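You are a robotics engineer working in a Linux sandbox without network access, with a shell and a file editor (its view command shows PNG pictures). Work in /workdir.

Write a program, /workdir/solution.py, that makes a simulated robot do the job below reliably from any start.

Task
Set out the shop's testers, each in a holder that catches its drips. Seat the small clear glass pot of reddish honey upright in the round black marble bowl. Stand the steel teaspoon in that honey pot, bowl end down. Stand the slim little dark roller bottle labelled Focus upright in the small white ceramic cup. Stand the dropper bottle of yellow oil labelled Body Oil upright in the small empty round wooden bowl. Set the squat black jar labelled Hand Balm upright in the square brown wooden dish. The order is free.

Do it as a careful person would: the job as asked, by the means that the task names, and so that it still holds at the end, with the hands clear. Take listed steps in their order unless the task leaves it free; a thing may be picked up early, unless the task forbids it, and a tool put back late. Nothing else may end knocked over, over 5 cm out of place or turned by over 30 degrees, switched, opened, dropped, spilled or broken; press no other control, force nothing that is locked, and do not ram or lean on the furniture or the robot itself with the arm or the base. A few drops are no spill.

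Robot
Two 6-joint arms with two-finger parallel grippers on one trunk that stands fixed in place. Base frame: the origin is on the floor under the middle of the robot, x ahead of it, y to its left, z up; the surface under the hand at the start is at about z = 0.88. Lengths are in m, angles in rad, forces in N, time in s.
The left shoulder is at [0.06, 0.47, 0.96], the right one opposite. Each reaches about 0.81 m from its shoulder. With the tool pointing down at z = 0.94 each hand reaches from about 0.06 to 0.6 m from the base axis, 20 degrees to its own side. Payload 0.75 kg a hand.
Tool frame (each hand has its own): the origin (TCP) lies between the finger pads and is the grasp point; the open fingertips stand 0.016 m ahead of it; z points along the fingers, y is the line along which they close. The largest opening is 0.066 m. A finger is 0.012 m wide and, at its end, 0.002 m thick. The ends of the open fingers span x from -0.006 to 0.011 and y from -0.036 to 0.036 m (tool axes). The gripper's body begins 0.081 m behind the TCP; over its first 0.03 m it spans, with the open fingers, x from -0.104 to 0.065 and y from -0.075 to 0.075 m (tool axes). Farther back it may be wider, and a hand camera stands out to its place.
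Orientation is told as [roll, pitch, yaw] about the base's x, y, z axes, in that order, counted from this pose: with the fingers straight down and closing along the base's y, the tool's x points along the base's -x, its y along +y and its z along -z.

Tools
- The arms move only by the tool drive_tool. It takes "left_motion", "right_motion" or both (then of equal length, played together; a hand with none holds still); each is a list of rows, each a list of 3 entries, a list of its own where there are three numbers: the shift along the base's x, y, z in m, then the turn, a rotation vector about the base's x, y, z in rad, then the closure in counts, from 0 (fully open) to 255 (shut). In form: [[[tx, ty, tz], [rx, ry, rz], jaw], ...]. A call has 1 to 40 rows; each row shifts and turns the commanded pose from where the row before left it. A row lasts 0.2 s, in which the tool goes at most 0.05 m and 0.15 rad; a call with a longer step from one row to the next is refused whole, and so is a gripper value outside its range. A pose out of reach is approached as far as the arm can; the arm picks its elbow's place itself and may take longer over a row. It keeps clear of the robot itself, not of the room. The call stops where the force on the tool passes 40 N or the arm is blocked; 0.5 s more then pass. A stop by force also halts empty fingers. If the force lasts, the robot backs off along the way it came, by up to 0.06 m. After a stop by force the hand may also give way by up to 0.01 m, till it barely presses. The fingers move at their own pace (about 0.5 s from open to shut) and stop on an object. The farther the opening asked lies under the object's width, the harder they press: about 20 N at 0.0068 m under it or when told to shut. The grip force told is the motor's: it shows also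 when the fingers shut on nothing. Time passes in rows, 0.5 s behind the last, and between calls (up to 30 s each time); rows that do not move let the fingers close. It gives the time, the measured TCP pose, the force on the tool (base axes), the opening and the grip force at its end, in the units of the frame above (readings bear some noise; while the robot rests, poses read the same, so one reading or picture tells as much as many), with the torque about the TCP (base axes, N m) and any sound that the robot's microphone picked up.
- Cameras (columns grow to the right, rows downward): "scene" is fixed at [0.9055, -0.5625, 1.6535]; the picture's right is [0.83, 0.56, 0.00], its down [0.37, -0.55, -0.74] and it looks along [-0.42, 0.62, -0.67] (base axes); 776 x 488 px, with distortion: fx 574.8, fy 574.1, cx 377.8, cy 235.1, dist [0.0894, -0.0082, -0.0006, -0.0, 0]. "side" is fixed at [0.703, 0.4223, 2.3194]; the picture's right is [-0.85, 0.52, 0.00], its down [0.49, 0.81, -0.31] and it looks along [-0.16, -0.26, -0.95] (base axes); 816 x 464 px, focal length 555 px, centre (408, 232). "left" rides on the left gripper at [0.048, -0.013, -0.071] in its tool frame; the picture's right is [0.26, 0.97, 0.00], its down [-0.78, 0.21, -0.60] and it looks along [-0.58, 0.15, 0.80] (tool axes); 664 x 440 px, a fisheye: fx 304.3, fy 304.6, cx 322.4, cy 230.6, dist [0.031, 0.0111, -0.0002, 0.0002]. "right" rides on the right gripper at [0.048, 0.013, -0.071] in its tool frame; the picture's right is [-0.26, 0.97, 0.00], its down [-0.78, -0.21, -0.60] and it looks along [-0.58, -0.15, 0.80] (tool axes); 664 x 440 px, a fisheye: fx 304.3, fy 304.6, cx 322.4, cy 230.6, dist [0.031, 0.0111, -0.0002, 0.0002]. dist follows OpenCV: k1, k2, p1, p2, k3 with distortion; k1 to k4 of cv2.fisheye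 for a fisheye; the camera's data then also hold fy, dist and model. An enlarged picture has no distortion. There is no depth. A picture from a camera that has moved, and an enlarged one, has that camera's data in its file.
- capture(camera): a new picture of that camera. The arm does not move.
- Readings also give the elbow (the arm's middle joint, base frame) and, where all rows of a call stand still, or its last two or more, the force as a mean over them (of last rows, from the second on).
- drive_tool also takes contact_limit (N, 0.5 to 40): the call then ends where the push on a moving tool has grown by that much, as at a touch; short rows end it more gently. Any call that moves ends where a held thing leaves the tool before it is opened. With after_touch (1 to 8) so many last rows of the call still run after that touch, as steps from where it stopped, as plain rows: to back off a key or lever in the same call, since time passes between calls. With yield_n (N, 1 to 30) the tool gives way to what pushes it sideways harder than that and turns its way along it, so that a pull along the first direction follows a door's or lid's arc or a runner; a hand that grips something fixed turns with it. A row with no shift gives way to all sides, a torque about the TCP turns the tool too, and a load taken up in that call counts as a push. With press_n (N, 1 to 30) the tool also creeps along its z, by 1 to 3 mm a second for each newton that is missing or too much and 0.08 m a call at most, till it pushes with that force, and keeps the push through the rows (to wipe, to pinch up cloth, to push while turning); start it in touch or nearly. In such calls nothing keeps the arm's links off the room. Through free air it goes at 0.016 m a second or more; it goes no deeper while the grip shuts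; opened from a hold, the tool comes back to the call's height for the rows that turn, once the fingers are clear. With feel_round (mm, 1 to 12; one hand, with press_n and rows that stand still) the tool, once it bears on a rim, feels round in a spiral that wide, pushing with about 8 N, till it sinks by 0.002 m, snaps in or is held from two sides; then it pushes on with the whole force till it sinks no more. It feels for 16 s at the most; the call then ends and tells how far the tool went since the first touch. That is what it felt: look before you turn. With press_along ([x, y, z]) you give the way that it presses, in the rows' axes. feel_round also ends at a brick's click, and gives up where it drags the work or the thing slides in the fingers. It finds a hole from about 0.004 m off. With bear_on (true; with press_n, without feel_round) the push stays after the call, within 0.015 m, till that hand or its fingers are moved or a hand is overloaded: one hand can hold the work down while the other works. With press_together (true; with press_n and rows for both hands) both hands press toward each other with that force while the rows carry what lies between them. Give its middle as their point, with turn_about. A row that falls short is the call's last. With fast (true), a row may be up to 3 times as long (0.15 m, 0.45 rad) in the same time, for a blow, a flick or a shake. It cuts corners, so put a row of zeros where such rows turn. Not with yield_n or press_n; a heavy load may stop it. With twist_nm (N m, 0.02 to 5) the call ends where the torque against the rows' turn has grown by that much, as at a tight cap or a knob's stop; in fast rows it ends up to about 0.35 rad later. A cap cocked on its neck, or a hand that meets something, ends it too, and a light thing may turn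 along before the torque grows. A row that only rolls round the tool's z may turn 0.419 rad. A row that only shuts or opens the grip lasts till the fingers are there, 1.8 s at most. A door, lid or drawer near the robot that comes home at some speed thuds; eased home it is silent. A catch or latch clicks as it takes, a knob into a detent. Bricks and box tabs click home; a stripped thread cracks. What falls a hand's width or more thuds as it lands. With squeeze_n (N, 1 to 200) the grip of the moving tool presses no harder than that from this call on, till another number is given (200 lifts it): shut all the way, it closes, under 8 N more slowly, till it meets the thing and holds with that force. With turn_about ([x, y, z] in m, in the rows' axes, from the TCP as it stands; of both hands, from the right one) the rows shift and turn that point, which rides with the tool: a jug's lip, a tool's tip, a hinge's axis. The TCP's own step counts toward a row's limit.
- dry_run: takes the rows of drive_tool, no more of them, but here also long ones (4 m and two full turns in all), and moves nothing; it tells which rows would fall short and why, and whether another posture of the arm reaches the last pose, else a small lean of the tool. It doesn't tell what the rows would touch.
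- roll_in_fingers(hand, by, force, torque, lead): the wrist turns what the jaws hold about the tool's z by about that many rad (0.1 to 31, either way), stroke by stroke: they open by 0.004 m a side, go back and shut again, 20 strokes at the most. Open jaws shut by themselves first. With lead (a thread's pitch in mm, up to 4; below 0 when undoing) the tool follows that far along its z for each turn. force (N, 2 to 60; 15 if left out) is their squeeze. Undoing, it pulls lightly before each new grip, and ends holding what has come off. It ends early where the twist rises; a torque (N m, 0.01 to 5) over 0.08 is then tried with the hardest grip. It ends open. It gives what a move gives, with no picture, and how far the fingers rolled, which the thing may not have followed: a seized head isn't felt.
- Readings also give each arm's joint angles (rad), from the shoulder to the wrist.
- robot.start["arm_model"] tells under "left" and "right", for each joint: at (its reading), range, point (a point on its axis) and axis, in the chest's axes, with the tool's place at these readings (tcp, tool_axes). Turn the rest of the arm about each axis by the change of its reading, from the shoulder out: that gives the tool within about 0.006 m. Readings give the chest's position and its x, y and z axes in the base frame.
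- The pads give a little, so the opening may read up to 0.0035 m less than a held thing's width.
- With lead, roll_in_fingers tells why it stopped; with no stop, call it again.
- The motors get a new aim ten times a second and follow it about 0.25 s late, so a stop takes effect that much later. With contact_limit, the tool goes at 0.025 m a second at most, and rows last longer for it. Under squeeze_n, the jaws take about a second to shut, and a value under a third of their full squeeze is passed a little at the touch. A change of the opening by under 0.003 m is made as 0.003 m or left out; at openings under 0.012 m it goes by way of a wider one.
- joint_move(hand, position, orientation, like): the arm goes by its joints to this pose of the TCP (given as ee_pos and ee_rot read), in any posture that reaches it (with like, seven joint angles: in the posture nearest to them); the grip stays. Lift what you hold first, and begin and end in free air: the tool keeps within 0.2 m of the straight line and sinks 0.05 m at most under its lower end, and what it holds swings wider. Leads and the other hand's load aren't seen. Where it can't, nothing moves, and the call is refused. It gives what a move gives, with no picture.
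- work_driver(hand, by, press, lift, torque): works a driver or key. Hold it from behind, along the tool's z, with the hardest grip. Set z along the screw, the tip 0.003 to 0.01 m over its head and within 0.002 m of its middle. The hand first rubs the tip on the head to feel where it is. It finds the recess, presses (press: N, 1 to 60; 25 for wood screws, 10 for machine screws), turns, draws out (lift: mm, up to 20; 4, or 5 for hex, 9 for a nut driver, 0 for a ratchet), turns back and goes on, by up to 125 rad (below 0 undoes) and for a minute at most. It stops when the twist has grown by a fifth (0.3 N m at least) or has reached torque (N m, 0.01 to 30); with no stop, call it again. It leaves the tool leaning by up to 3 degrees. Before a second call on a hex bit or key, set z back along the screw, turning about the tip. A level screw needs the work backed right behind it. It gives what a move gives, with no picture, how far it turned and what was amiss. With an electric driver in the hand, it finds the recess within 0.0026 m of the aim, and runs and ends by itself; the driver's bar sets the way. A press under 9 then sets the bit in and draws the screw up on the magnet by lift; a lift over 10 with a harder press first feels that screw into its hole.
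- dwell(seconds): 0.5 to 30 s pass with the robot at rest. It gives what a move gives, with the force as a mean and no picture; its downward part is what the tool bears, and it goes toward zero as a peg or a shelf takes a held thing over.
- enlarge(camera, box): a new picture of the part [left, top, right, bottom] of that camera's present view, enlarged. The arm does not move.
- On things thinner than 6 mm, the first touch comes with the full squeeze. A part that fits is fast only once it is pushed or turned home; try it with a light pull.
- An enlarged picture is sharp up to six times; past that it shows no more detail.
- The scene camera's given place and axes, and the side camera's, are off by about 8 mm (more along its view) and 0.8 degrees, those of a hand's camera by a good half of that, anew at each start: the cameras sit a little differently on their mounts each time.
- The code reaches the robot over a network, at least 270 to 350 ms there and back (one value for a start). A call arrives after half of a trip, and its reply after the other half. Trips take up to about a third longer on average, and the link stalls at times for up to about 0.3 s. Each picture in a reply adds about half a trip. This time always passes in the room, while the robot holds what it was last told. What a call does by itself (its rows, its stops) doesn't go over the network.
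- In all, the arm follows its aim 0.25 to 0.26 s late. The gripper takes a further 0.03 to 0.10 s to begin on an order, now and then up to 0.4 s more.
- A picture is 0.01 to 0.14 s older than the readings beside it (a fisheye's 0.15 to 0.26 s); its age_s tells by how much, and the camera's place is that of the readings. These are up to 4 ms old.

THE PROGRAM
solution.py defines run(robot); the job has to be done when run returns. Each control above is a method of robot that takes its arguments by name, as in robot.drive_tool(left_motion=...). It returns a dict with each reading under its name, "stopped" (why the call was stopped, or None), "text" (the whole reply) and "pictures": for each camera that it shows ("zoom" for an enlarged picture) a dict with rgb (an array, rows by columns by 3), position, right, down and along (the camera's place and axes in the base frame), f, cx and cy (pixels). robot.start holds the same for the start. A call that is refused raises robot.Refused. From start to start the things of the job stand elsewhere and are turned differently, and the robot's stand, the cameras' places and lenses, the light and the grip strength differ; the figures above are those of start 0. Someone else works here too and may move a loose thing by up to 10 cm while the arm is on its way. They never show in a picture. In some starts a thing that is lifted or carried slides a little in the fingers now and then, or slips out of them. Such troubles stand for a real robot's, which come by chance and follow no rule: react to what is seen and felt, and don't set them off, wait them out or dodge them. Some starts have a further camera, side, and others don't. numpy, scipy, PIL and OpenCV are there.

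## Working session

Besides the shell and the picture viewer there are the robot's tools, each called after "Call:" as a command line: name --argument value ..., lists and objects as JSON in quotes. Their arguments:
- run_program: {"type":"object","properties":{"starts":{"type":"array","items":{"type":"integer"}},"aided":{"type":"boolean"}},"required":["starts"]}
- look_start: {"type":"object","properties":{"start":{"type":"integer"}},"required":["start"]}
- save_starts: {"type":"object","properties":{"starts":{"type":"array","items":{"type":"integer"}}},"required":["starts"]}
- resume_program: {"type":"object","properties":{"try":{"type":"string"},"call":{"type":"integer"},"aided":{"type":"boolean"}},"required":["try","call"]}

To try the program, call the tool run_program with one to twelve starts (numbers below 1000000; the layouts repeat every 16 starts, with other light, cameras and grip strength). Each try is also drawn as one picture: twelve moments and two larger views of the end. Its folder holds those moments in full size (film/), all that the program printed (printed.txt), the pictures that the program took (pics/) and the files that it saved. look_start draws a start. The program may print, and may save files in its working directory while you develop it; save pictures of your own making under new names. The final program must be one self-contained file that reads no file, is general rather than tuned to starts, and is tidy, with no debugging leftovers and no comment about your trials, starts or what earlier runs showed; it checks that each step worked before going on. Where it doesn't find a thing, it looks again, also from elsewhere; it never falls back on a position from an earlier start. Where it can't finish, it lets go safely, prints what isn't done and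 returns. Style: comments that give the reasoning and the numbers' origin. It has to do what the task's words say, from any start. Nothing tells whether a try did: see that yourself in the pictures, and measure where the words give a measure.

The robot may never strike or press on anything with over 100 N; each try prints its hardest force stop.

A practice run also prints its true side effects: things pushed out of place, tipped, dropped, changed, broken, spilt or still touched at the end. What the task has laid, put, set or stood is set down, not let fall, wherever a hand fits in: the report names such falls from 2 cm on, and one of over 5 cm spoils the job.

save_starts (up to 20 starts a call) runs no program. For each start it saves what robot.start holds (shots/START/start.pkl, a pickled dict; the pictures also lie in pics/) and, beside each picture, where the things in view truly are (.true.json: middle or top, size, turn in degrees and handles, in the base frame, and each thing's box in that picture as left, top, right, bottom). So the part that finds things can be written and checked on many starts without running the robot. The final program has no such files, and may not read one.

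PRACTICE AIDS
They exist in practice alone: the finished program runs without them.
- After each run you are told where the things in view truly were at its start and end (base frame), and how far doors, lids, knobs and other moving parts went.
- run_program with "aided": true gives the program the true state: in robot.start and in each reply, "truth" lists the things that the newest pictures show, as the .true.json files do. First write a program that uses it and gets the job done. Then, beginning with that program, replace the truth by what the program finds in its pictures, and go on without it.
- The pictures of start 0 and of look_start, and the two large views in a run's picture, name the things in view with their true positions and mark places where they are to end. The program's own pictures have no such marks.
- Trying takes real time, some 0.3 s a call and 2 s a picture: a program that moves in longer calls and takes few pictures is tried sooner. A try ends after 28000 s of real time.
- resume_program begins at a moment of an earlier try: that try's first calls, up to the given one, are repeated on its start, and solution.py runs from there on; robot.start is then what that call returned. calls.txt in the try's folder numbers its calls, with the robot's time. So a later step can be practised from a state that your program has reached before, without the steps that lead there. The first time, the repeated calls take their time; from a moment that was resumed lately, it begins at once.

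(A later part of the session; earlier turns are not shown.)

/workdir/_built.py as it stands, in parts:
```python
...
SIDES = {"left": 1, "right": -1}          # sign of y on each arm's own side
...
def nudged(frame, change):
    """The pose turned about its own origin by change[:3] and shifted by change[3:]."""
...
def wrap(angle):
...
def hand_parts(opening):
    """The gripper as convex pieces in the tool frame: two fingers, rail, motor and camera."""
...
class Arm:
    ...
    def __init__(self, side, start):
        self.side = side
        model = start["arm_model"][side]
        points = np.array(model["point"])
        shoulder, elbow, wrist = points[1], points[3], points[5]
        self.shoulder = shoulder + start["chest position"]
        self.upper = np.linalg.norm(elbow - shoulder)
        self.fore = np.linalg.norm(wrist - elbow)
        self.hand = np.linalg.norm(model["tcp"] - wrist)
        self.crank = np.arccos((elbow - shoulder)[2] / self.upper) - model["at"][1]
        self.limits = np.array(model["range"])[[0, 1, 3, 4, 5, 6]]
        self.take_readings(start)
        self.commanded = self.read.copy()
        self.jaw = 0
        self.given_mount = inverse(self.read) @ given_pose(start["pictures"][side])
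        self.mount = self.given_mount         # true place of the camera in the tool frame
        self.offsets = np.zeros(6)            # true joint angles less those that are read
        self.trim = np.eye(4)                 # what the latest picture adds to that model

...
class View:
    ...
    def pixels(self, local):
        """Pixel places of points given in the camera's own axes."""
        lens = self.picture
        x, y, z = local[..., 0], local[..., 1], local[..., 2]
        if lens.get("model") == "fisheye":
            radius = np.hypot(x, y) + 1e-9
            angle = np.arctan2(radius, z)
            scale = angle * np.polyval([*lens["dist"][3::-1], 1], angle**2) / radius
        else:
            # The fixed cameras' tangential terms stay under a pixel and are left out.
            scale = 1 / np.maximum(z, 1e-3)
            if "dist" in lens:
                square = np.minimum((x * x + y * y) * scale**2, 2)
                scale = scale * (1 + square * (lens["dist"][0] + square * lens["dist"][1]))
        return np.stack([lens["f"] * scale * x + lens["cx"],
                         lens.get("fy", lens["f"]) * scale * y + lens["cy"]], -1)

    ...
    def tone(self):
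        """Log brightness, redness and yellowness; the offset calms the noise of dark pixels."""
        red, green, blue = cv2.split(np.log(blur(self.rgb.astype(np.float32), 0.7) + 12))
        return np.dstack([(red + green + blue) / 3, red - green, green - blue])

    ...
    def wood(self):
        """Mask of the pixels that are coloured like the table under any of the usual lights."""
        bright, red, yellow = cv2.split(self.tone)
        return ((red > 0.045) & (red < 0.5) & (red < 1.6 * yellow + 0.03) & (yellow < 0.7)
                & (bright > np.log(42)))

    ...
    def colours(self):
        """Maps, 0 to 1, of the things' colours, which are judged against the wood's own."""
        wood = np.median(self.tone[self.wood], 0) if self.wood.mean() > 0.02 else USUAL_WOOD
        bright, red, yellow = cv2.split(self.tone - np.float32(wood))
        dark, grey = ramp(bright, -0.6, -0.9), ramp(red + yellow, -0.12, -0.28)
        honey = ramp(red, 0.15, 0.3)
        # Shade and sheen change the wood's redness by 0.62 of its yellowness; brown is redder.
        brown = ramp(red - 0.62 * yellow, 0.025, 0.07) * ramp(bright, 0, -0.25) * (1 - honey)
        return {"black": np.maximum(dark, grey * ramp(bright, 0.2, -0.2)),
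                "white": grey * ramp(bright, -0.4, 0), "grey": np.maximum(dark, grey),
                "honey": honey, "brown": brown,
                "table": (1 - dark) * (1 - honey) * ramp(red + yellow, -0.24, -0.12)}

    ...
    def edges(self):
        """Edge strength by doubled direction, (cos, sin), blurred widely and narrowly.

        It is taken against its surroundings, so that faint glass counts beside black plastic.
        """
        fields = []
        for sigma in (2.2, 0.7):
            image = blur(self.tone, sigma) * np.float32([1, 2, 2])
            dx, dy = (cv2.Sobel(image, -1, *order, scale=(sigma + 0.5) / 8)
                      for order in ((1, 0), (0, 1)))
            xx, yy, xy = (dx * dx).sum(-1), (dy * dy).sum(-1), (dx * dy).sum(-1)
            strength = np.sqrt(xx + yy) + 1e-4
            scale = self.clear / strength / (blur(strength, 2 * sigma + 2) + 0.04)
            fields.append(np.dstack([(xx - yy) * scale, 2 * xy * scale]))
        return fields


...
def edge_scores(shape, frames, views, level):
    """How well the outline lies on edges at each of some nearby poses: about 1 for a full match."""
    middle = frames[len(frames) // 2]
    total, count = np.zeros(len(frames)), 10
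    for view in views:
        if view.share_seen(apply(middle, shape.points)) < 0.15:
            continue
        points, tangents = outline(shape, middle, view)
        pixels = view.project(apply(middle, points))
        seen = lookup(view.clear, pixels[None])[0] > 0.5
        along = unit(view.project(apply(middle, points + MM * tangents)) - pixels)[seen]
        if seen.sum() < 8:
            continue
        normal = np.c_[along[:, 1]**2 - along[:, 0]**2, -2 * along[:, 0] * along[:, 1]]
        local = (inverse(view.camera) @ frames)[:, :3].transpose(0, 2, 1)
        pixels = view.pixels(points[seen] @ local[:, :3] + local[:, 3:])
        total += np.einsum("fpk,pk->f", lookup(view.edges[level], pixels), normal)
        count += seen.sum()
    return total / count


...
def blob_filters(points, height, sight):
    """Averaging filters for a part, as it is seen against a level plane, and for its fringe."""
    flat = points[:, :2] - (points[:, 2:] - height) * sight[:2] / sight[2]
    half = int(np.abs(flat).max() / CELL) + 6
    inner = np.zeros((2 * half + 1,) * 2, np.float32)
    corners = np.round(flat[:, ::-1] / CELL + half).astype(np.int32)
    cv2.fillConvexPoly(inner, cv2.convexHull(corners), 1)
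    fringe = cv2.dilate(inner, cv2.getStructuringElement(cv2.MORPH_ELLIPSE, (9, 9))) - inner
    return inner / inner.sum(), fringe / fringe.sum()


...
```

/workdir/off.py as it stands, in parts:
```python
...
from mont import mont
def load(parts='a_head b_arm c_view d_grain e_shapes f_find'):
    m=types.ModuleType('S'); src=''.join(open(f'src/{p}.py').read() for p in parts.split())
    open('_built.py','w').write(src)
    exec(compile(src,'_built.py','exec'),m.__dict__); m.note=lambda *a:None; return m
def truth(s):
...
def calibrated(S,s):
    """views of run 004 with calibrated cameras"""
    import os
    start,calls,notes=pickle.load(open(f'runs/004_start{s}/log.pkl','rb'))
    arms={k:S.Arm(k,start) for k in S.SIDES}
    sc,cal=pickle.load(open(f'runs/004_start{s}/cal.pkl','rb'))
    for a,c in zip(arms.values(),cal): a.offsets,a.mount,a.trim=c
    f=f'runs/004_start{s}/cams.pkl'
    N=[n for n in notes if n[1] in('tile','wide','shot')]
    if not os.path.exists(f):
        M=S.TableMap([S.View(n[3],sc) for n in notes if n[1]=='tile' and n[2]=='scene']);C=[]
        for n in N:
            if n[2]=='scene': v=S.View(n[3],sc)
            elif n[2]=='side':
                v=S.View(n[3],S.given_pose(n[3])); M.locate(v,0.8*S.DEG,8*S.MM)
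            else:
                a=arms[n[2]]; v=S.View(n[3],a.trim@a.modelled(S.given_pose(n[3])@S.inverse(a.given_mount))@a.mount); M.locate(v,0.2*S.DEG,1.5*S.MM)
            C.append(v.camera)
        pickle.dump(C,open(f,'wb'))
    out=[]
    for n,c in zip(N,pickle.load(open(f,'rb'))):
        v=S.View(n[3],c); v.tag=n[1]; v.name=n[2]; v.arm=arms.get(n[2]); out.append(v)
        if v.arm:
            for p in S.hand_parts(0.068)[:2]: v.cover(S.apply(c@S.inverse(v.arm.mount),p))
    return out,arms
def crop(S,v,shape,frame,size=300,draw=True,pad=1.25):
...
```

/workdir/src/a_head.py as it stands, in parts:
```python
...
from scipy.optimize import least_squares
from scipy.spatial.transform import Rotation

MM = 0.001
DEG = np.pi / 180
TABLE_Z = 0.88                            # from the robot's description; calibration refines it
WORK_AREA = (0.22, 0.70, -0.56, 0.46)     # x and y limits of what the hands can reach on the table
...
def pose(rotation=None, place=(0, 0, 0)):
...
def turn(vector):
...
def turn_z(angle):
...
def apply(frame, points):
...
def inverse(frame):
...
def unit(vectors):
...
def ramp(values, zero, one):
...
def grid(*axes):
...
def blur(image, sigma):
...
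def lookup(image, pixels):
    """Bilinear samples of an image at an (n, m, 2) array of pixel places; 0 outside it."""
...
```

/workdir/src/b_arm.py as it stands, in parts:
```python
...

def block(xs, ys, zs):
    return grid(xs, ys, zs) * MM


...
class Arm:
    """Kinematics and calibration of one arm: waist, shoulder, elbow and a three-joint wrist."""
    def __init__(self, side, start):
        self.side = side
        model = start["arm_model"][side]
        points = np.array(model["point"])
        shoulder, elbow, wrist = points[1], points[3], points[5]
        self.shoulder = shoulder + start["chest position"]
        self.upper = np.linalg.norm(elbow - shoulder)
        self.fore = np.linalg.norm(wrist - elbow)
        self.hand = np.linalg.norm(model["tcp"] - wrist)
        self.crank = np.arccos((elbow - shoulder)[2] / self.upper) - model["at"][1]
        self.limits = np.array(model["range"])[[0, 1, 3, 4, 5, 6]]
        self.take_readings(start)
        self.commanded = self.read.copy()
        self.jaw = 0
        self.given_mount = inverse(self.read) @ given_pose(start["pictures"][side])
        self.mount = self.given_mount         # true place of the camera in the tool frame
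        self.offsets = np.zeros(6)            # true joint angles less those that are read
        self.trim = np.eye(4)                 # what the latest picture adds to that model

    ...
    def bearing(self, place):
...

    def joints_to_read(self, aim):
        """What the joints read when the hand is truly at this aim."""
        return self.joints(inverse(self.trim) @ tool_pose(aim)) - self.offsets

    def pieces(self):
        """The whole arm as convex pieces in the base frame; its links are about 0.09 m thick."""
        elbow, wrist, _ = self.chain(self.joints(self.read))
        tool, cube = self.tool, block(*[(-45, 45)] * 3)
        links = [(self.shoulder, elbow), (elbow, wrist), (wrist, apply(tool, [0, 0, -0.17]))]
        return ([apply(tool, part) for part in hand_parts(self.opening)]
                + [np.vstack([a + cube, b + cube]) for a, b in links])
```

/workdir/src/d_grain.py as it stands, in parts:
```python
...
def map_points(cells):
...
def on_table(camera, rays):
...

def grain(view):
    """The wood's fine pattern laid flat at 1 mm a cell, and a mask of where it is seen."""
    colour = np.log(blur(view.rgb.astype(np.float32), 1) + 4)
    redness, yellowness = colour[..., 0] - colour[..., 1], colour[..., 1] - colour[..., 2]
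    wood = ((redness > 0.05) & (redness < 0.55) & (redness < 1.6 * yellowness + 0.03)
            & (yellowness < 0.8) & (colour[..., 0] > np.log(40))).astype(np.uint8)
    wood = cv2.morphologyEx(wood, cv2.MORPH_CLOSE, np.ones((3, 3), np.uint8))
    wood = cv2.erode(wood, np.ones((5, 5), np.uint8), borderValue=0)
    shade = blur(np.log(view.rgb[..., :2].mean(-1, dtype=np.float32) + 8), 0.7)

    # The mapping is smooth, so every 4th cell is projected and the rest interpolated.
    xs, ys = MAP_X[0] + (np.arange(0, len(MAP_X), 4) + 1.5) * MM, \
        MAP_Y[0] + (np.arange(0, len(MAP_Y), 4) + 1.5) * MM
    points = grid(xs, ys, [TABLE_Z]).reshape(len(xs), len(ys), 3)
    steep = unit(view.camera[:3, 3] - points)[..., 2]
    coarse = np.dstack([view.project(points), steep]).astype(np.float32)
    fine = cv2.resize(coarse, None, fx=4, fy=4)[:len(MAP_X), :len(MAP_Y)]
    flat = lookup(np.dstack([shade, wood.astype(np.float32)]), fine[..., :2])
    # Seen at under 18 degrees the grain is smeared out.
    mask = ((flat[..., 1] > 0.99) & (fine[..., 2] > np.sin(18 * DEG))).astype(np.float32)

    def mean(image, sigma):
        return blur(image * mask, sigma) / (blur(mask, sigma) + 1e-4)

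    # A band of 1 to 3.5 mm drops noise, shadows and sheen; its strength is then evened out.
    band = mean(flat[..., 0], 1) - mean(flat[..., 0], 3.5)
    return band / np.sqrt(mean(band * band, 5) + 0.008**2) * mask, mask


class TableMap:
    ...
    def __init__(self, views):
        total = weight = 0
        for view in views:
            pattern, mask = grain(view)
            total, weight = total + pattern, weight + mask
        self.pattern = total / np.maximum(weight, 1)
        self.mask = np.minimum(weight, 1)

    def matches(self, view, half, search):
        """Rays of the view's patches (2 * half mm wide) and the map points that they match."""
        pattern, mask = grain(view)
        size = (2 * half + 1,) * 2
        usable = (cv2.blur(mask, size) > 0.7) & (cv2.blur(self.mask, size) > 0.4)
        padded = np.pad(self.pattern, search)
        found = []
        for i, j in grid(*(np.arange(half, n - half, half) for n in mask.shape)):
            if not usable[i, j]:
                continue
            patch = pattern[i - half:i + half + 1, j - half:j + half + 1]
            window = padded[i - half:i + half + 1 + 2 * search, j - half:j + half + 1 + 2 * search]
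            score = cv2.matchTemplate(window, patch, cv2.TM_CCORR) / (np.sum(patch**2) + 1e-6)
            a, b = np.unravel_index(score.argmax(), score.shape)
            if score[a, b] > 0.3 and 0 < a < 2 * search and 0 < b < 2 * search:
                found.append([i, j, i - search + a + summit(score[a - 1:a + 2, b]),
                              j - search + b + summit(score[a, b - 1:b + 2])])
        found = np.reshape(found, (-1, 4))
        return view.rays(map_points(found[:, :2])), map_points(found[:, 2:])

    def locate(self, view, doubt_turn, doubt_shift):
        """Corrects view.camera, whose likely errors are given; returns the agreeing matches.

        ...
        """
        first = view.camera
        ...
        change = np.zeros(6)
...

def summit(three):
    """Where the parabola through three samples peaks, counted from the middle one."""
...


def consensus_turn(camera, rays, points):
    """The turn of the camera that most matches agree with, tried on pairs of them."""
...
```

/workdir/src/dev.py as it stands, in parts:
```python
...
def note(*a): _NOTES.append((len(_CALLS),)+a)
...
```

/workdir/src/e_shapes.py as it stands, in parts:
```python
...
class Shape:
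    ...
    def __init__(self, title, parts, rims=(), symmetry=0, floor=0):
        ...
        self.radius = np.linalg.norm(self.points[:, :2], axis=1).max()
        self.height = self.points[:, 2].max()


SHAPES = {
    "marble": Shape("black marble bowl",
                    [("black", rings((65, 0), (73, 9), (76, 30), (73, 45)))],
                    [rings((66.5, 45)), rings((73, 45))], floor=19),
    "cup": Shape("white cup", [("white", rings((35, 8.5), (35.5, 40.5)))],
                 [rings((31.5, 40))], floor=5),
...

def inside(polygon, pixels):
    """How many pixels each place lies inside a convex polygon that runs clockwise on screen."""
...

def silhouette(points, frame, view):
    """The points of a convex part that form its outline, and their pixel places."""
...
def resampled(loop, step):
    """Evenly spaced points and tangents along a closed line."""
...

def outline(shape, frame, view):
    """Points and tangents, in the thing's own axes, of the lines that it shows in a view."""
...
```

```bash
cd /workdir && python - <<'E'
s=open('src/a_head.py').read()
s=s.replace("from scipy.spatial.transform","from scipy.spatial import ConvexHull\nfrom scipy.spatial.transform")
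s=s.rstrip()+'''


class Solid:
    """A convex body that can hide things; a vessel hides nothing that is seen through its mouth."""

    def __init__(self, points, vessel=False):
        self.points = points
        self.faces = np.unique(ConvexHull(points, qhull_options="QJ").equations.round(4), axis=0)
        self.mouth = (self.faces[:, 2] > 0.99) & vessel

    def hides(self, eye, points):
        near = self.faces[:, :3] @ eye + self.faces[:, 3]
        far = points @ self.faces[:, :3].T + self.faces[:, 3]
        crossing = near / (near - far + 1e-12)
        enters = np.where(near > 0, np.where(far > 0, 2, crossing), 0)
        leaves = np.where((near <= 0) & (far > 0), crossing, 1).min(1)
        return (enters.max(1) < leaves) & ~(self.mouth[enters.argmax(1)] & (leaves == 1))


'''
open('src/a_head.py','w').write(s)
E
cat > src/c_view.py <<'E'
# ---------------------------------------------------------------------------------------------
# Pictures
# ---------------------------------------------------------------------------------------------

USUAL_WOOD = (4.75, 0.24, 0.30)           # the table's tone, for pictures that show none of it


def given_pose(picture):
    axes = np.array([picture["right"], picture["down"], picture["along"]]).T
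    return pose(Rotation.from_matrix(axes).as_matrix(), picture["position"])


class View:
    """A picture, the best known pose of its camera, and the pieces of the robot before it."""

    def __init__(self, picture, camera, robot_pieces=()):
        self.picture = picture
        self.rgb = picture["rgb"]
        self.camera = camera
        self.size = np.array(self.rgb.shape[1::-1])
        self.robot = [Solid(points) for points in robot_pieces]

    def pixels(self, local):
        """Pixel places of points given in the camera's own axes."""
        lens = self.picture
        x, y, z = local[..., 0], local[..., 1], local[..., 2]
        if lens.get("model") == "fisheye":
            radius = np.hypot(x, y) + 1e-9
            angle = np.arctan2(radius, z)
            scale = angle * np.polyval([*lens["dist"][3::-1], 1], angle**2) / radius
        else:
            # The fixed cameras' tangential terms stay under a pixel and are left out.
            scale = 1 / np.maximum(z, 1e-3)
            if "dist" in lens:
                square = np.minimum((x * x + y * y) * scale**2, 2)
                scale = scale * (1 + square * (lens["dist"][0] + square * lens["dist"][1]))
        return np.stack([lens["f"] * scale * x + lens["cx"],
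                         lens.get("fy", lens["f"]) * scale * y + lens["cy"]], -1)

    def project(self, points):
        return self.pixels(apply(inverse(self.camera), points))

    def rays(self, points):
        return unit(apply(inverse(self.camera), points))

    def sample(self, image, points):
        return lookup(image, self.project(points)[None])[0]

    @cached_property
    def framed(self):
        """1 where the picture shows anything; a fisheye's corners are black from 62 degrees on."""
        mask = np.ones(self.rgb.shape[:2], np.float32)
        if self.picture.get("model") == "fisheye":
            rows, columns = np.indices(mask.shape)
            off_axis = np.hypot(columns - self.picture["cx"], rows - self.picture["cy"])
            mask[off_axis > 62 * DEG * self.picture["f"]] = 0
        return mask

    @cached_property
    def clear(self):
        """1 where the picture shows anything but the robot."""
        mask = self.framed.copy()
        for piece in self.robot:
            pixels = np.clip(self.project(piece.points), -5000, 5000).astype(np.int32)
            cv2.fillConvexPoly(mask, cv2.convexHull(pixels), 0)
        return mask

    @cached_property
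    def tone(self):
        """Log brightness, redness and yellowness; the offset calms the noise of dark pixels."""
        red, green, blue = cv2.split(np.log(blur(self.rgb.astype(np.float32), 0.7) + 12))
        return np.dstack([(red + green + blue) / 3, red - green, green - blue])

    @cached_property
    def wood(self):
        """Mask of the pixels that are coloured like the table under any of the usual lights."""
        bright, red, yellow = cv2.split(self.tone)
        return ((red > 0.045) & (red < 0.5) & (red < 1.6 * yellow + 0.03) & (yellow < 0.7)
                & (bright > np.log(42)))

    @cached_property
    def colours(self):
        """Maps, 0 to 1, of the things' colours, which are judged against the wood's own."""
        wood = np.median(self.tone[self.wood], 0) if self.wood.mean() > 0.02 else USUAL_WOOD
        bright, red, yellow = cv2.split(self.tone - np.float32(wood))
        dark, grey = ramp(bright, -0.6, -0.9), ramp(red + yellow, -0.12, -0.28)
        honey = ramp(red, 0.15, 0.3)
        # Shade and sheen change the wood's redness by 0.62 of its yellowness; brown is redder.
        brown = ramp(red - 0.62 * yellow, 0.025, 0.07) * ramp(bright, 0, -0.25) * (1 - honey)
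        return {"black": np.maximum(dark, grey * ramp(bright, 0.2, -0.2)),
                "white": grey * ramp(bright, -0.4, 0), "grey": np.maximum(dark, grey),
                "honey": honey, "brown": brown,
                "table": (1 - dark) * (1 - honey) * ramp(red + yellow, -0.24, -0.12)}

    @cached_property
    def edges(self):
        """Edge strength by doubled direction, (cos, sin), blurred widely and narrowly.

        It is taken against its surroundings, so that faint glass counts beside black plastic.
        """
        fields = []
        for sigma in (2.2, 0.7):
            image = blur(self.tone, sigma) * np.float32([1, 2, 2])
            dx, dy = (cv2.Sobel(image, -1, *order, scale=(sigma + 0.5) / 8)
                      for order in ((1, 0), (0, 1)))
            xx, yy, xy = (dx * dx).sum(-1), (dy * dy).sum(-1), (dx * dy).sum(-1)
            strength = np.sqrt(xx + yy) + 1e-4
            scale = 1 / strength / (blur(strength, 2 * sigma + 2) + 0.04)
            fields.append(np.dstack([(xx - yy) * scale, 2 * xy * scale]))
        return fields


E
python - <<'E'
s=open('/workdir/src/e_shapes.py').read()
s=s.replace('''        self.height = self.points[:, 2].max()
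''','''        self.height = self.points[:, 2].max()
        self.middle = np.array([0, 0, self.height / 2])
        self.solid = Solid(self.points, vessel=floor > 0)
''')
s=s.replace('''def inside(polygon''','''class Thing:
    def __init__(self, name):
        self.name = name
        self.shape = SHAPES[name]
        self.frame = None                     # unknown until it is found

    @property
    def lean(self):
        return np.arccos(np.clip(self.frame[2, 2], -1, 1))

    def hides(self, eye, points):
        to_own = inverse(self.frame)
        return self.shape.solid.hides(apply(to_own, eye), apply(to_own, points))


def inside(polygon''')
a=s.index('def outline(')
s=s[:a]+'''def uncovered(shape, frame, view, index, points):
    """Which points of one part are not covered by the parts above it."""
    pixels = view.project(apply(frame, points))
    free = np.ones(len(points), bool)
    for _, upper in shape.parts[index + 1:]:
        free &= inside(silhouette(upper, frame, view)[1], pixels) < 0
    return free


def outline(shape, frame, view):
    """Points and tangents, in the thing's own axes, of the lines that it shows in a view."""
    step = np.clip(shape.radius / 6, 2.5 * MM, 6 * MM)
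    lines = [resampled(rim, step) for rim in shape.rims]
    for index, (_, part) in enumerate(shape.parts):
        points, tangents = resampled(silhouette(part, frame, view)[0], step)
        free = uncovered(shape, frame, view, index, points)
        # Where two parts of one colour meet there is no line.
        for colour, lower in shape.parts[:index]:
            if colour == shape.parts[index][0]:
                polygon = silhouette(lower, frame, view)[1]
                free &= inside(polygon, view.project(apply(frame, points))) < 0
        lines.append((points[free], tangents[free]))
    return [np.vstack(column) for column in zip(*lines)]


'''
open('/workdir/src/e_shapes.py','w').write(s)
s=open('/workdir/src/d_grain.py').read()
a=s.index('    colour = np.log(blur(view.rgb'); b=s.index('    wood = cv2.erode(')
s=s[:a]+'''    wood = cv2.morphologyEx(np.uint8(view.wood * view.clear), cv2.MORPH_CLOSE, np.ones((3, 3)))
'''+s[b:]
open('/workdir/src/d_grain.py','w').write(s)
E
cat > src/f_find.py <<'E'
# ---------------------------------------------------------------------------------------------
# Finding and measuring things
# ---------------------------------------------------------------------------------------------

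CELL = 2 * MM
CELLS = grid(np.arange(*WORK_AREA[:2], CELL), np.arange(*WORK_AREA[2:], CELL), [TABLE_Z]).reshape(
    round((WORK_AREA[1] - WORK_AREA[0]) / CELL), -1, 3)
X, Y, Z = np.eye(3)


def blob_filters(points, sight):
    """Averaging filters for a part, as it is seen against a level plane, and for its fringe."""
    flat = points[:, :2] - (points[:, 2:] - points[:, 2].mean()) * sight[:2] / sight[2]
    half = int(np.abs(flat).max() / CELL) + 6
    inner = np.zeros((2 * half + 1,) * 2, np.float32)
    corners = np.round(flat[:, ::-1] / CELL + half).astype(np.int32)
    cv2.fillConvexPoly(inner, cv2.convexHull(corners), 1)
    fringe = cv2.dilate(inner, cv2.getStructuringElement(cv2.MORPH_ELLIPSE, (9, 9))) - inner
    return inner / inner.sum(), fringe / fringe.sum()


class Finder:
    """Matches one shape with some views, in which other things may stand before it."""

    def __init__(self, shape, views, others):
        self.shape = shape
        self.views = views
        self.others = others

    def seen(self, view, points):
        eye = view.camera[:3, 3]
        free = view.sample(view.framed, points) > 0.9
        for body in view.robot + self.others:
            if free.any():
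                free[free] = ~body.hides(eye, points[free])
        return free

    def share_seen(self, frame):
        """The share of the thing's outline that the best of the views can see."""
        return max(self.seen(view, apply(frame, outline(self.shape, frame, view)[0])).mean()
                   for view in self.views)

    def edge_scores(self, frames, level):
        """How well the outline lies on edges at each of some near poses; a match gives about 1."""
        middle = frames[len(frames) // 2]
        total, count = np.zeros(len(frames)), 10
        for view in self.views:
            if not view.sample(view.framed, apply(middle, self.shape.points)).any():
                continue
            points, tangents = outline(self.shape, middle, view)
            seen = self.seen(view, apply(middle, points))
            if seen.mean() < 0.15:
                continue
            points, tangents = points[seen], tangents[seen]
            along = unit(view.project(apply(middle, points + MM * tangents))
                         - view.project(apply(middle, points)))
            normal = np.c_[along[:, 1]**2 - along[:, 0]**2, -2 * along[:, 0] * along[:, 1]]
            local = (inverse(view.camera) @ frames)[:, :3].transpose(0, 2, 1)
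            pixels = view.pixels(points @ local[:, :3] + local[:, 3:])
            total += np.einsum("fpk,pk->f", lookup(view.edges[level], pixels), normal)
            count += len(points)
        return total / count

    def fit(self, frame, slides, turns=(), reach=8 * MM, pivot=None):
        """The best matching pose within reach, sliding along and turning about the given axes."""
        pivot = self.shape.middle if pivot is None else pivot
        lever = np.linalg.norm(self.shape.points - pivot, axis=1).max()
        for level, step, count in ((0, 2 * MM, round(reach / (2 * MM))), (1, 0.8 * MM, 3),
                                   (1, 0.3 * MM, 3)):
            amounts = grid(*[np.arange(-count, count + 1) * step] * (len(slides) + len(turns)))
            rotations = turn(amounts[:, len(slides):] @ np.reshape(turns, (-1, 3)) / lever)
            frames = np.tile(frame, (len(amounts), 1, 1))
            frames[:, :3, :3] = rotations @ frame[:3, :3]
            frames[:, :3, 3] = (apply(frame, pivot) - frames[:, :3, :3] @ pivot
                                + amounts[:, :len(slides)] @ np.reshape(slides, (-1, 3)))
            # The slight pull toward the middle keeps what the views do not show as it was.
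            scores = self.edge_scores(frames, level) - 3 * np.linalg.norm(amounts, axis=1)
            frame = frames[scores.argmax()]
        return frame

    def fit_resting(self, frame, reach=8 * MM):
        round_one = self.shape.symmetry == 0 and frame[2, 2] > 0.9
        return self.fit(frame, [X, Y], [] if round_one else [Z], reach)

    def colour_share(self, samples):
        """The share of the seen points that have the colour named with them."""
        hits, count = 0, 1e-3
        for view, colour, points in samples:
            seen = self.seen(view, points) if len(points) else []
            if np.any(seen):
                hits += view.sample(view.colours[colour], points[seen]).sum()
                count += np.sum(seen)
        return hits / count

    def quality(self, frame):
        """Edge score times colour share: over 0.55 for the thing itself, under 0.3 for others."""
        samples = []
        for view in self.views:
            for index, (colour, part) in enumerate(self.shape.parts):
                if colour:
                    edge = resampled(silhouette(part, frame, view)[0], 5 * MM)[0]
                    points = np.vstack([edge + k * (edge.mean(0) - edge) for k in (0.25, 0.6)])
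                    points = points[uncovered(self.shape, frame, view, index, points)]
                    samples.append((view, colour, apply(frame, points)))
        return self.edge_scores(frame[None], 1)[0] * self.colour_share(samples)

    def bare_around(self, frame):
        """The share of bare table round a thing; its likenesses stand on trays and in bowls."""
        samples = []
        for view in self.views:
            edge = apply(frame, resampled(silhouette(self.shape.points, frame, view)[0], 5 * MM)[0])
            outward = unit(np.cross(np.roll(edge, -1, 0) - edge, edge - view.camera[:3, 3]))
            samples.append((view, "table", edge + 8 * MM * outward))
        return self.colour_share(samples)

    def candidates(self, views, rest, allowed):
        """Poses, resting as given, at which the thing's colours stand out from the table's."""
        parts = [(colour, apply(rest, points)) for colour, points in self.shape.parts if colour]
        span = np.linalg.norm(apply(rest, self.shape.points)[:, :2], axis=1).max()
        period = self.shape.symmetry if rest[2, 2] > 0.9 else 2 * np.pi
        yaws = np.arange(0, period or 1e-3, 7 * MM / span)
        rows, columns = (slice(index.min(), index.max() + 1) for index in np.nonzero(
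            cv2.dilate(np.uint8(allowed), np.ones((2 * int(span / CELL) + 9,) * 2))))
        cells, allowed = CELLS[rows, columns], allowed[rows, columns]
        total, weight = np.zeros((len(yaws), *allowed.shape), np.float32), len(parts) / 2
        for view in views:
            for colour, points in parts:
                pixels = view.project(cells + points[:, 2].mean() * Z)
                clear = lookup(view.clear, pixels)
                if not clear[allowed].any():
                    continue
                own = lookup(view.colours[colour], pixels)
                table = lookup(view.colours["table"], pixels) * (1 - own)
                layers = (own - 0.5) * clear, (table - 0.5) * clear      # the unseen counts 0
                sight = np.mean(unit(cells[allowed & (clear > 0)] - view.camera[:3, 3]), 0)
                weight = weight + blur(clear, span / CELL / 2)
                for response, yaw in zip(total, yaws):
                    for layer, kernel in zip(layers, blob_filters(points @ turn_z(yaw).T, sight)):
                        response += cv2.filter2D(layer, -1, kernel, borderType=cv2.BORDER_CONSTANT)
        best = np.float32(total.max(0) / weight * allowed)
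        peaks = np.argwhere((best == cv2.dilate(best, np.ones((13, 13)))) & (best > 0.05))
        return [pose(turn_z(yaws[total[:, i, j].argmax()]), cells[i, j]) @ rest
                for i, j in sorted(peaks, key=lambda cell: -best[tuple(cell)])[:12]]

    def search(self, views, rest, allowed):
        """The best pose on the allowed cells and its merit; `views` serve the rough search."""
        found = [(0, None)]
        for rough in self.candidates(views, rest, allowed):
            frame = self.fit_resting(rough, 12 * MM)
            found.append((self.quality(frame) * (0.4 + 0.6 * self.bare_around(frame)), frame))
        note("search", self.shape.title, [(round(float(m), 2), f[:2, 3].round(3)) for m, f in found[1:]])
        return max(found, key=lambda entry: entry[0])


E
python - <<'E'
s=open('/workdir/off.py').read()
a=s.index("        v=S.View(n[3],c); v.tag"); b=s.index("    return out,arms")
s=s[:a]+'''        a=arms.get(n[2]); v=S.View(n[3],c,[S.apply(c@S.inverse(a.mount),p) for p in S.hand_parts(0.066)[:2]] if a else []); v.tag=n[1]; v.name=n[2]; v.arm=a; out.append(v)
'''+s[b:]
open('/workdir/off.py','w').write(s)
E
cat > t10.py <<'E'
from off import *
S=load(); globals().update({k:v for k,v in S.__dict__.items() if k[0]!='_'})
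np.set_printoptions(precision=2,suppress=True,linewidth=160)
TRUE=pickle.load(open('true004.pkl','rb')); R={}; L=[]; S.note=lambda *a:L.append(a)
for s in (1,3,4,6,10,13):
    V,arms=calibrated(S,s); V=[v for v in V if v.tag!='wide' and v.name in sys.argv[1:]]; t0=time.time()
    F=[v for v in V if not v.arm]; known=[]
    for name,sh in SHAPES.items():
        m,g=Finder(sh,V,known).search(F,np.eye(4),np.ones(CELLS.shape[:2],bool))
        t=Thing(name); t.frame=g; known=known+[t]
        bad=max([(m,p) for m,p in L[-1][2] if np.linalg.norm(p-g[:2,3])>.02]+[(0,0)],key=lambda e:e[0])
        R.setdefault(name,[]).append(f'{np.linalg.norm((g-TRUE[s,name])[:2,3])/MM:.1f} {m:.2f}/{bad[0]:.2f}')
    print(round(time.time()-t0,1),end=' ')
print()
for n,r in R.items(): print(n.ljust(8),*r,sep=' | ')
E
python t10.py scene > o1 & cd /workdir; python t10.py scene left right; wait; cat o1
```

```text
14.2 13.2 13.5 12.5 12.5 13.2 
marble   | 0.6 0.81/0.05 | 0.7 0.93/0.18 | 0.7 0.85/0.06 | 0.3 0.97/0.21 | 0.6 0.92/0.07 | 0.4 0.96/0.20
cup      | 0.6 1.20/0.19 | 0.3 1.25/0.12 | 0.4 1.24/0.17 | 0.4 1.22/0.17 | 0.3 1.03/0.10 | 0.4 1.19/0.12
wooden   | 0.7 0.75/0.12 | 0.1 0.75/0.08 | 0.4 0.71/0.07 | 0.2 0.73/0.14 | 0.6 0.69/0.09 | 0.3 0.78/0.08
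dish     | 0.1 0.58/0.13 | 0.6 0.71/0.12 | 0.6 0.64/0.08 | 0.5 0.68/0.14 | 0.3 0.62/0.07 | 0.6 0.59/0.16
pot      | 0.4 0.55/0.00 | 0.2 0.54/0.00 | 0.6 0.45/0.01 | 0.4 0.46/0.00 | 0.6 0.63/0.00 | 0.3 0.55/0.00
jar      | 0.4 0.94/0.27 | 0.2 1.03/0.16 | 0.1 0.94/0.15 | 0.7 1.04/0.34 | 0.4 1.08/0.16 | 0.5 1.03/0.04
dropper  | 0.5 0.79/0.04 | 0.6 0.73/0.05 | 0.2 0.71/0.07 | 0.2 0.74/0.05 | 0.3 0.71/0.04 | 0.1 0.80/0.03
roller   | 0.2 1.12/0.10 | 0.3 1.01/0.14 | 0.7 1.01/0.13 | 0.7 1.09/0.12 | 0.3 1.01/0.12 | 0.6 1.06/0.10
spoon    | 0.3 1.08/0.27 | 0.6 1.08/0.53 | 0.3 0.89/0.20 | 1.3 0.96/0.25 | 0.5 0.94/0.36 | 0.3 1.03/0.22
7.9 7.9 7.9 7.8 7.8 7.8 
marble   | 0.9 0.98/0.08 | 1.0 1.13/0.26 | 0.5 1.08/0.13 | 0.5 1.08/0.37 | 0.8 1.04/0.06 | 0.8 1.25/0.50
cup      | 0.6 1.37/0.17 | 0.6 1.31/0.12 | 0.5 1.45/0.22 | 0.4 1.13/0.17 | 0.3 0.97/0.21 | 0.7 1.36/0.19
wooden   | 0.4 1.13/0.23 | 1.1 0.86/0.28 | 0.1 1.05/0.27 | 0.6 0.71/0.29 | 1.0 0.88/0.24 | 0.9 0.93/0.25
dish     | 0.1 0.72/0.21 | 224.1 0.84/0.78 | 306.2 0.60/0.57 | 0.8 0.79/0.30 | 0.7 0.65/0.47 | 0.7 0.63/0.28
pot      | 0.6 0.74/0.00 | 0.3 0.85/0.00 | 0.4 0.66/0.00 | 1.0 0.78/0.00 | 0.9 0.81/0.00 | 0.2 0.79/0.00
jar      | 0.2 0.91/0.13 | 0.6 1.12/0.30 | 0.5 0.97/0.15 | 0.9 1.20/0.73 | 0.7 1.20/0.30 | 0.8 1.26/0.00
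dropper  | 0.3 1.12/0.20 | 0.5 0.84/0.28 | 0.7 1.00/0.20 | 0.4 1.01/0.40 | 0.2 0.95/0.24 | 0.3 1.02/0.28
roller   | 0.1 1.24/0.29 | 0.7 1.10/0.55 | 0.6 1.09/0.34 | 0.5 1.28/0.41 | 0.3 1.22/0.38 | 1.0 1.11/0.37
spoon    | 0.4 1.17/0.34 | 0.9 1.01/0.46 | 0.1 0.91/0.45 | 1.3 0.91/0.46 | 0.8 0.95/0.49 | 1.3 0.93/0.63
```

```bash
cd /workdir && python - <<'E'
s=open('src/d_grain.py').read()
a=s.index('    def locate(self, view'); b=s.index('def summit(')
s=s[:a]+'''    def locate(self, views, doubt_turn, doubt_shift):
        """Corrects the camera pose that these views share, whose likely errors are given.

        Returns the agreeing rays and map points, or None where too little of the table is seen.
        """
        first = views[0].camera
        doubt = np.repeat([doubt_turn, doubt_shift], 3)
        change = np.zeros(6)
        passes = [(16, 10, 2 * MM), (12, 4, MM)]      # half patch, search, tolerance
        if doubt_turn > 0.5 * DEG:
            passes.insert(0, (18, 50, 5 * MM))
        for half, search, tolerance in passes:
            camera = nudged(first, change)
            rays, points = map(np.vstack, zip(*(self.matches(view, camera, half, search)
                                                for view in views)))
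            if len(rays) < 15:
                return None
            if search > 10:
                change[:3], agree = consensus_turn(camera, rays, points)
                rays, points = rays[agree], points[agree]

            def misfit(trial):
                # The grain runs along y, so a patch is placed twice as well in x.
                error = on_table(nudged(first, trial), rays) - points
                return np.r_[(error[:, :2] / [tolerance / 2, tolerance]).ravel(), trial / doubt]

            change = least_squares(misfit, change, loss="cauchy", x_scale=doubt).x
        camera = nudged(first, change)
        agree = np.linalg.norm(on_table(camera, rays) - points, axis=1) < MM
        if agree.sum() < max(15, 0.22 * len(agree)):  # by chance, 6 in 100 would agree
            return None
        for view in views:
            view.camera = camera
        return rays[agree], points[agree]


'''+s[b:]
s=s.replace('def grain(view):','def grain(view, camera):')
s=s.replace("steep = unit(view.camera[:3, 3] - points)[..., 2]","steep = unit(camera[:3, 3] - points)[..., 2]")
s=s.replace("coarse = np.dstack([view.project(points), steep])","coarse = np.dstack([view.pixels(apply(inverse(camera), points)), steep])")
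s=s.replace("pattern, mask = grain(view)\n            total","pattern, mask = grain(view, view.camera)\n            total")
s=s.replace("def matches(self, view, half, search):","def matches(self, view, camera, half, search):").replace("pattern, mask = grain(view)\n","pattern, mask = grain(view, camera)\n")
s=s.replace("return view.rays(map_points(found[:, :2])), map_points(found[:, 2:])","return unit(apply(inverse(camera), map_points(found[:, :2]))), map_points(found[:, 2:])")
open('src/d_grain.py','w').write(s)
s=open('src/c_view.py').read()
s=s.replace('''    def rays(self, points):
        return unit(apply(inverse(self.camera), points))

''','')
open('src/c_view.py','w').write(s)
s=open('src/b_arm.py').read()
s=s.replace("        self.commanded = self.read.copy()\n","")
s=s.replace('''    def joints_to_read(self, aim):
        """What the joints read when the hand is truly at this aim."""
        return self.joints(inverse(self.trim) @ tool_pose(aim)) - self.offsets
''','''    def joints_to_read(self, aim):
        """What the joints read when the hand is truly at this aim."""
        return self.joints(inverse(self.trim) @ tool_pose(aim)) - self.offsets

    def slack(self, aim):
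        """How far the nearest joint stays from its stop or from a singular posture."""
        joints = self.joints_to_read(aim)
        straight_elbow, straight_wrist = joints[2] - self.crank, joints[4]
        return min(*(joints - self.limits[:, 0]), *(self.limits[:, 1] - joints),
                   (straight_elbow - 20 * DEG) / 2, straight_wrist - 10 * DEG,
                   110 * DEG - abs(joints[3]))
''')
s=s.replace('''def block(xs''','''def backed(aim, distance):
    """The aim from which the fingers reach this one by going straight ahead."""
    return aim - np.r_[distance * tool_pose(aim)[:3, 2], 0, 0]


def at_height(aim, z):
    return np.r_[aim[:2], z, aim[3:]]


def block(xs''')
open('src/b_arm.py','w').write(s)
E
cat > src/g_plan.py <<'E'
# ---------------------------------------------------------------------------------------------
# Planning
# ---------------------------------------------------------------------------------------------

class Errand:
    """Where a tester goes and how it is held (mm, in the thing's own axes)."""

    def __init__(self, holder, pinch, width, opening, foot=(0, 0, 0), up=(0, 0, 1)):
        self.holder = holder
        self.pinch = np.array(pinch) * MM
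        self.width = width * MM
        self.opening = opening * MM           # of the jaws, to take it and to let it go
        self.foot = np.array(foot) * MM
        self.up = np.array(up)


# Bottles are held by the body, not the cap, above their centre of mass and so high that the
# fingertips stay about level with the holder's rim.  The spoon's grip leaves 88 mm of it to
# reach down the pot, which is 62 mm deep.
ERRANDS = {
    "pot": Errand("marble", (0, 0, 38), 60, 66),
    "jar": Errand("dish", (0, 0, 22), 46, 66),
    "roller": Errand("cup", (0, 0, 35), 20, 42),
    "dropper": Errand("wooden", (0, 0, 46), 41, 66),
    "spoon": Errand("pot", (-18, 0, 7.5), 7, 28, foot=(70, 0, 11), up=(-1, 0, 0)),
}
STAND_OFF = 50 * MM                       # the fingers go straight in and out over this length
LEAST_GAP = 4 * MM                        # between hand and things: four times the usual error
LEAST_SLACK = 3 * DEG
SPOON_LEANS = np.array([10, 17, 24]) * DEG            # it rests on the lip at about 30 degrees


def filled(corners, cell=8 * MM):
    """Points on all lines between a convex piece's corners, one to a cell."""
    shares = np.linspace(0, 1, 17)[:, None, None, None]
    points = np.vstack([corners, (corners + shares * (corners[:, None] - corners)).reshape(-1, 3)])
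    return points[np.unique(np.round(points / cell), axis=0, return_index=True)[1]]


def pillars(things):
    """Each part of the things as an upright cylinder: x, y, radius and top."""
    rows = []
    for thing in things:
        for points in [points for _, points in thing.shape.parts] + thing.shape.rims:
            points = apply(thing.frame, points)
            middle = (points[:, :2].min(0) + points[:, :2].max(0)) / 2
            rows.append([*middle, np.linalg.norm(points[:, :2] - middle, axis=1).max(),
                         points[:, 2].max()])
    return np.reshape(rows, (-1, 4))


def side_gaps(points, obstacles):
    return np.hypot(points[:, :1] - obstacles[:, 0], points[:, 1:2] - obstacles[:, 1]) - obstacles[:, 2]


def gap(points, obstacles):
    return np.maximum(side_gaps(points, obstacles), points[:, 2:] - obstacles[:, 3]).min(initial=1)


def safe_height(load, start, goal, things, margin):
    """The lowest z at which points that ride on the tool can pass from one aim to the other."""
    obstacles, height = pillars(things), 0
    for aim in np.linspace(start, goal, 25):
        points = apply(tool_pose(at_height(aim, 0)), load)
        tops = np.where(side_gaps(points, obstacles) < margin, obstacles[:, 3], TABLE_Z)
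        height = max(height, (tops.max(1, initial=TABLE_Z) - points[:, 2]).max() + margin)
    return height


class Planner:
    """Chooses arm, yaw and tilt for one errand; costs are infinite for what cannot be done."""

    def __init__(self, thing, things):
        self.thing = thing
        self.errand = ERRANDS[thing.name]
        self.holder = things[self.errand.holder]
        self.others = [t for t in things.values() if t is not thing and t.frame is not None]
        parts = [filled(part) for part in hand_parts(self.errand.opening)]
        self.fingers, self.body = np.vstack(parts[:2]), np.vstack(parts[2:])
        self.around = pillars(self.others)
        self.beside_holder = pillars(t for t in self.others if t is not self.holder)

    def cost(self, arm, aim, top, for_fingers):
        """Cost of working at an aim, backing out of it and rising to the height `top`."""
        outside = backed(aim, STAND_OFF)
        slack = min(arm.slack(a) for a in (aim, at_height(aim, top), at_height(outside, top + 0.03)))
        if slack < LEAST_SLACK:
            return np.inf
        room = 1
        for tool in (tool_pose(a) for a in np.linspace(aim, outside, 3)):
            body = apply(tool, self.body)
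            room = min(room, gap(apply(tool, self.fingers), for_fingers), gap(body, self.around),
                       body[:, 2].min() - TABLE_Z)
        if room < LEAST_GAP:
            return np.inf
        # Facing straight out from the shoulder, the waist stands still and the jaws keep their line.
        askew = abs(np.sin(aim[3] - arm.bearing(aim))) + abs(aim[3] - arm.bearing(aim)) / 4
        reach = np.linalg.norm(aim[:2] - arm.shoulder[:2])
        return (4 * ramp(room, 25 * MM, LEAST_GAP)**2 + 3 * ramp(slack, 15 * DEG, LEAST_SLACK)**2
                + askew + 3 * reach)

    def pinch_place(self):
        return apply(self.thing.frame, self.errand.pinch)

    def picks(self, arm, tilt):
        """Aims that take the thing: from any side if it stands, else across its length."""
        place, up = self.pinch_place(), self.thing.frame[:3, :3] @ self.errand.up
        if up[2] > 0.9:
            offsets = np.arange(-90, 91, 10) * DEG
        else:
            offsets = wrap(np.arctan2(up[1], up[0]) + np.array([0, np.pi]) - arm.bearing(place))
        return [np.r_[place, arm.bearing(place) + offset, tilt] for offset in offsets]

    def set_down_aim(self, grip, yaw, lean):
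        """The aim at which a thing, held at the pose `grip` in the tool, stands on the floor."""
        up = grip[:3, :3] @ self.errand.up
        tilt = np.arctan2(-up[0], -up[2])
        lean = np.copysign(lean, tilt)
        # A leaning thing has its middle, not its foot, over the floor's middle.
        foot = apply(self.holder.frame, [0, 0, self.holder.shape.floor])
        foot -= 30 * MM * np.tan(lean) * turn_z(yaw)[:, 0]
        aim = np.array([0, 0, 0, yaw, tilt - lean])
        aim[:3] = foot - apply(tool_pose(aim) @ grip, self.errand.foot)
        return aim

    def set_down(self, arm, grip):
        """Cost, yaw and lean of the best way to put down a thing held at `grip`."""
        options = [(np.inf, 0, 0)]
        rise = self.holder.shape.height - self.holder.shape.floor + 25 * MM
        for lean in SPOON_LEANS if self.thing.name == "spoon" else [0]:
            for yaw in arm.bearing(self.holder.frame[:3, 3]) + np.arange(-165, 166, 15) * DEG:
                aim = self.set_down_aim(grip, yaw, lean)
                options.append((self.cost(arm, aim, aim[2] + rise, self.beside_holder), yaw, lean))
        return min(options)

    def load(self, grip):
        return np.vstack([self.fingers, self.body, apply(grip, filled(self.thing.shape.points[::3]))])

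    def best(self, arms):
        """Cost, arm and picking aim of the best way to run the errand."""
        options = [(np.inf, None, None)]
        standing = (self.thing.frame[:3, :3] @ self.errand.up)[2] > 0.9
        # The fingers may come close to the holder of a thing that is taken out of it again.
        for_fingers = self.beside_holder if self.thing.frame[2, 3] > TABLE_Z + 3 * MM and standing \
            else self.around
        for arm in arms:
            for tilt in np.arange(10, 56, 5) * DEG if standing else np.arange(-35, 46, 5) * DEG:
                for_pick, aim = min(((self.cost(arm, aim, TABLE_Z + 0.13, for_fingers), aim)
                                     for aim in self.picks(arm, tilt)), key=lambda entry: entry[0])
                picks = [aim] if standing else self.picks(arm, tilt)
                for aim in picks:
                    cost = self.cost(arm, aim, TABLE_Z + 0.13, for_fingers)
                    if cost == np.inf:
                        continue
                    grip = inverse(tool_pose(aim)) @ self.thing.frame
                    more, yaw, lean = self.set_down(arm, grip)
                    if more == np.inf:
                        continue
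                    goal = self.set_down_aim(grip, yaw, lean)
                    height = safe_height(self.load(grip), aim, goal, self.others, 18 * MM)
                    way = np.linspace(at_height(aim, height), at_height(goal, height), 9)
                    if min(arm.slack(step) for step in way) < LEAST_SLACK / 2:
                        continue
                    # A low way is the safer one; at 30 degrees the hand hides least of the thing.
                    cost += more + 15 * (height - aim[2]) + 2 * standing * abs(tilt - 30 * DEG)
                    options.append((cost, arm, aim))
        return min(options, key=lambda entry: entry[0])


E
sed -i "s/e_shapes f_find')/e_shapes f_find g_plan')/" off.py
cat > t12.py <<'E'
from off import *
S=load(); globals().update({k:v for k,v in S.__dict__.items() if k[0]!='_'})
np.set_printoptions(precision=2,suppress=True,linewidth=160)
for s in map(int,sys.argv[1:]):
    start=pickle.load(open(f'shots/{s}/start.pkl','rb')); arms=[Arm(k,start) for k in SIDES]; T=truth(s)
    things={n:Thing(n) for n in SHAPES}
    for n,t in things.items(): t.frame=pose(turn_z(T[n][1]),[*T[n][0],TABLE_Z])
    t0=time.time(); o=f'{s:2d}'
    for n in ERRANDS:
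        P=Planner(things[n],things); c,arm,aim=P.best(arms)
        if arm is None: o+=f' | {n} NONE'
        else:
            grip=inverse(tool_pose(aim))@things[n].frame; m,yaw,lean=P.set_down(arm,grip); g=P.set_down_aim(grip,yaw,lean)
            h=safe_height(P.load(grip),aim,g,P.others,18*MM)
            o+=f' | {n[:3]} {c:.1f} {arm.side[0]} y{(aim[3]-arm.bearing(aim))/DEG:.0f}>{(g[3]-arm.bearing(g))/DEG:.0f} t{aim[4]/DEG:.0f}>{g[4]/DEG:.0f} h{(h-aim[2])/MM:.0f}'
        H=things[ERRANDS[n].holder]; things[n].frame=H.frame@pose(place=[0,0,H.shape.floor])
    print(o,round(time.time()-t0))
E
python t12.py 0 1 2 3 4 5 6 7 > o1 2>&1 & cd /workdir; python t12.py 8 9 10 11 12 13 14 15; wait; cat o1
```

```text
 8 | pot 5.3 l y20>0 t30>30 h60 | jar 3.2 r y0>0 t30>30 h34 | rol 4.0 r y0>0 t30>30 h56 | dro 3.4 l y0>0 t30>30 h54 | spo 8.2 l y-29>43 t10>76 h170 6
 9 | pot 5.3 l y60>0 t30>30 h60 | jar 2.8 r y0>-0 t30>30 h34 | rol 4.0 r y0>0 t30>30 h56 | dro 3.4 l y0>0 t30>30 h54 | spoon NONE 7
10 | pot 5.2 l y60>0 t30>30 h60 | jar 3.1 r y0>-0 t30>30 h34 | rol 3.9 r y0>0 t30>30 h56 | dro 3.4 l y0>-0 t30>30 h55 | spoon NONE 6
11 | pot 5.0 r y0>0 t40>40 h60 | jar 2.9 r y0>0 t30>30 h34 | rol 3.7 r y0>0 t30>30 h56 | dro 3.8 l y0>0 t30>30 h54 | spoon NONE 5
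12 | pot 6.2 r y-20>0 t50>50 h60 | jar 3.3 r y0>0 t30>30 h34 | rol 4.7 r y0>0 t30>30 h56 | dro 3.7 l y0>0 t30>30 h55 | spo 8.2 r y50>-14 t5>71 h170 5
13 | pot 4.9 r y0>0 t40>40 h60 | jar 2.9 r y0>0 t30>30 h34 | rol 4.6 r y0>0 t30>30 h56 | dro 3.4 l y0>0 t30>30 h54 | spo 7.1 r y27>-29 t5>71 h170 6
14 | pot 5.0 l y0>0 t35>35 h60 | jar 3.4 r y40>0 t30>30 h34 | rol 4.1 r y-20>0 t30>30 h56 | dro 3.6 l y0>0 t30>30 h54 | spo 6.9 r y17>-29 t5>71 h170 6
15 | pot 4.7 r y0>0 t35>35 h60 | jar 2.7 r y0>-0 t30>30 h34 | rol 3.9 r y10>0 t30>30 h56 | dro 4.0 l y0>0 t30>30 h54 | spo 7.3 r y-34>-29 t5>71 h170 5
 0 | pot 4.7 l y30>0 t30>30 h60 | jar 3.0 r y0>0 t30>30 h34 | rol 4.2 r y0>0 t30>30 h56 | dro 3.5 l y0>0 t30>30 h54 | spoon NONE 5
 1 | pot 5.6 l y40>0 t35>35 h64 | jar 4.9 r y50>0 t30>30 h34 | rol 5.1 r y0>0 t40>40 h56 | dro 3.7 l y0>0 t30>30 h54 | spoon NONE 5
 2 | pot 4.8 r y0>0 t35>35 h60 | jar 2.6 r y0>0 t30>30 h34 | rol 3.8 r y0>0 t30>30 h56 | dro 3.5 l y0>0 t30>30 h54 | spo 7.7 r y-60>-29 t5>71 h170 6
 3 | pot 4.9 r y0>0 t35>35 h60 | jar 2.8 r y0>-0 t30>30 h35 | rol 3.6 r y0>0 t30>30 h56 | dro 3.7 l y0>0 t30>30 h54 | spo 7.4 r y-71>0 t-15>51 h170 6
 4 | pot 5.4 l y50>0 t30>30 h60 | jar 2.9 r y0>0 t30>30 h34 | rol 3.6 r y0>-0 t30>30 h56 | dro 3.7 l y-10>0 t30>30 h54 | spo 7.6 r y8>14 t5>71 h170 6
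 5 | pot 5.7 r y-20>0 t45>45 h60 | jar 2.9 r y0>-0 t30>30 h34 | rol 3.7 r y0>0 t30>30 h56 | dro 3.3 l y0>-0 t30>30 h54 | spo 9.8 l y-16>-43 t15>81 h170 6
 6 | pot 5.2 r y0>0 t40>40 h60 | jar 2.6 r y0>-0 t30>30 h34 | rol 3.6 r y0>0 t30>30 h56 | dro 3.4 l y0>0 t30>30 h54 | spo 10.2 r y21>-43 t15>81 h170 6
 7 | pot 5.6 l y60>0 t30>30 h60 | jar 3.0 r y0>0 t30>30 h34 | rol 3.9 r y0>0 t30>30 h56 | dro 3.4 l y0>0 t30>30 h54 | spoon NONE 6
```

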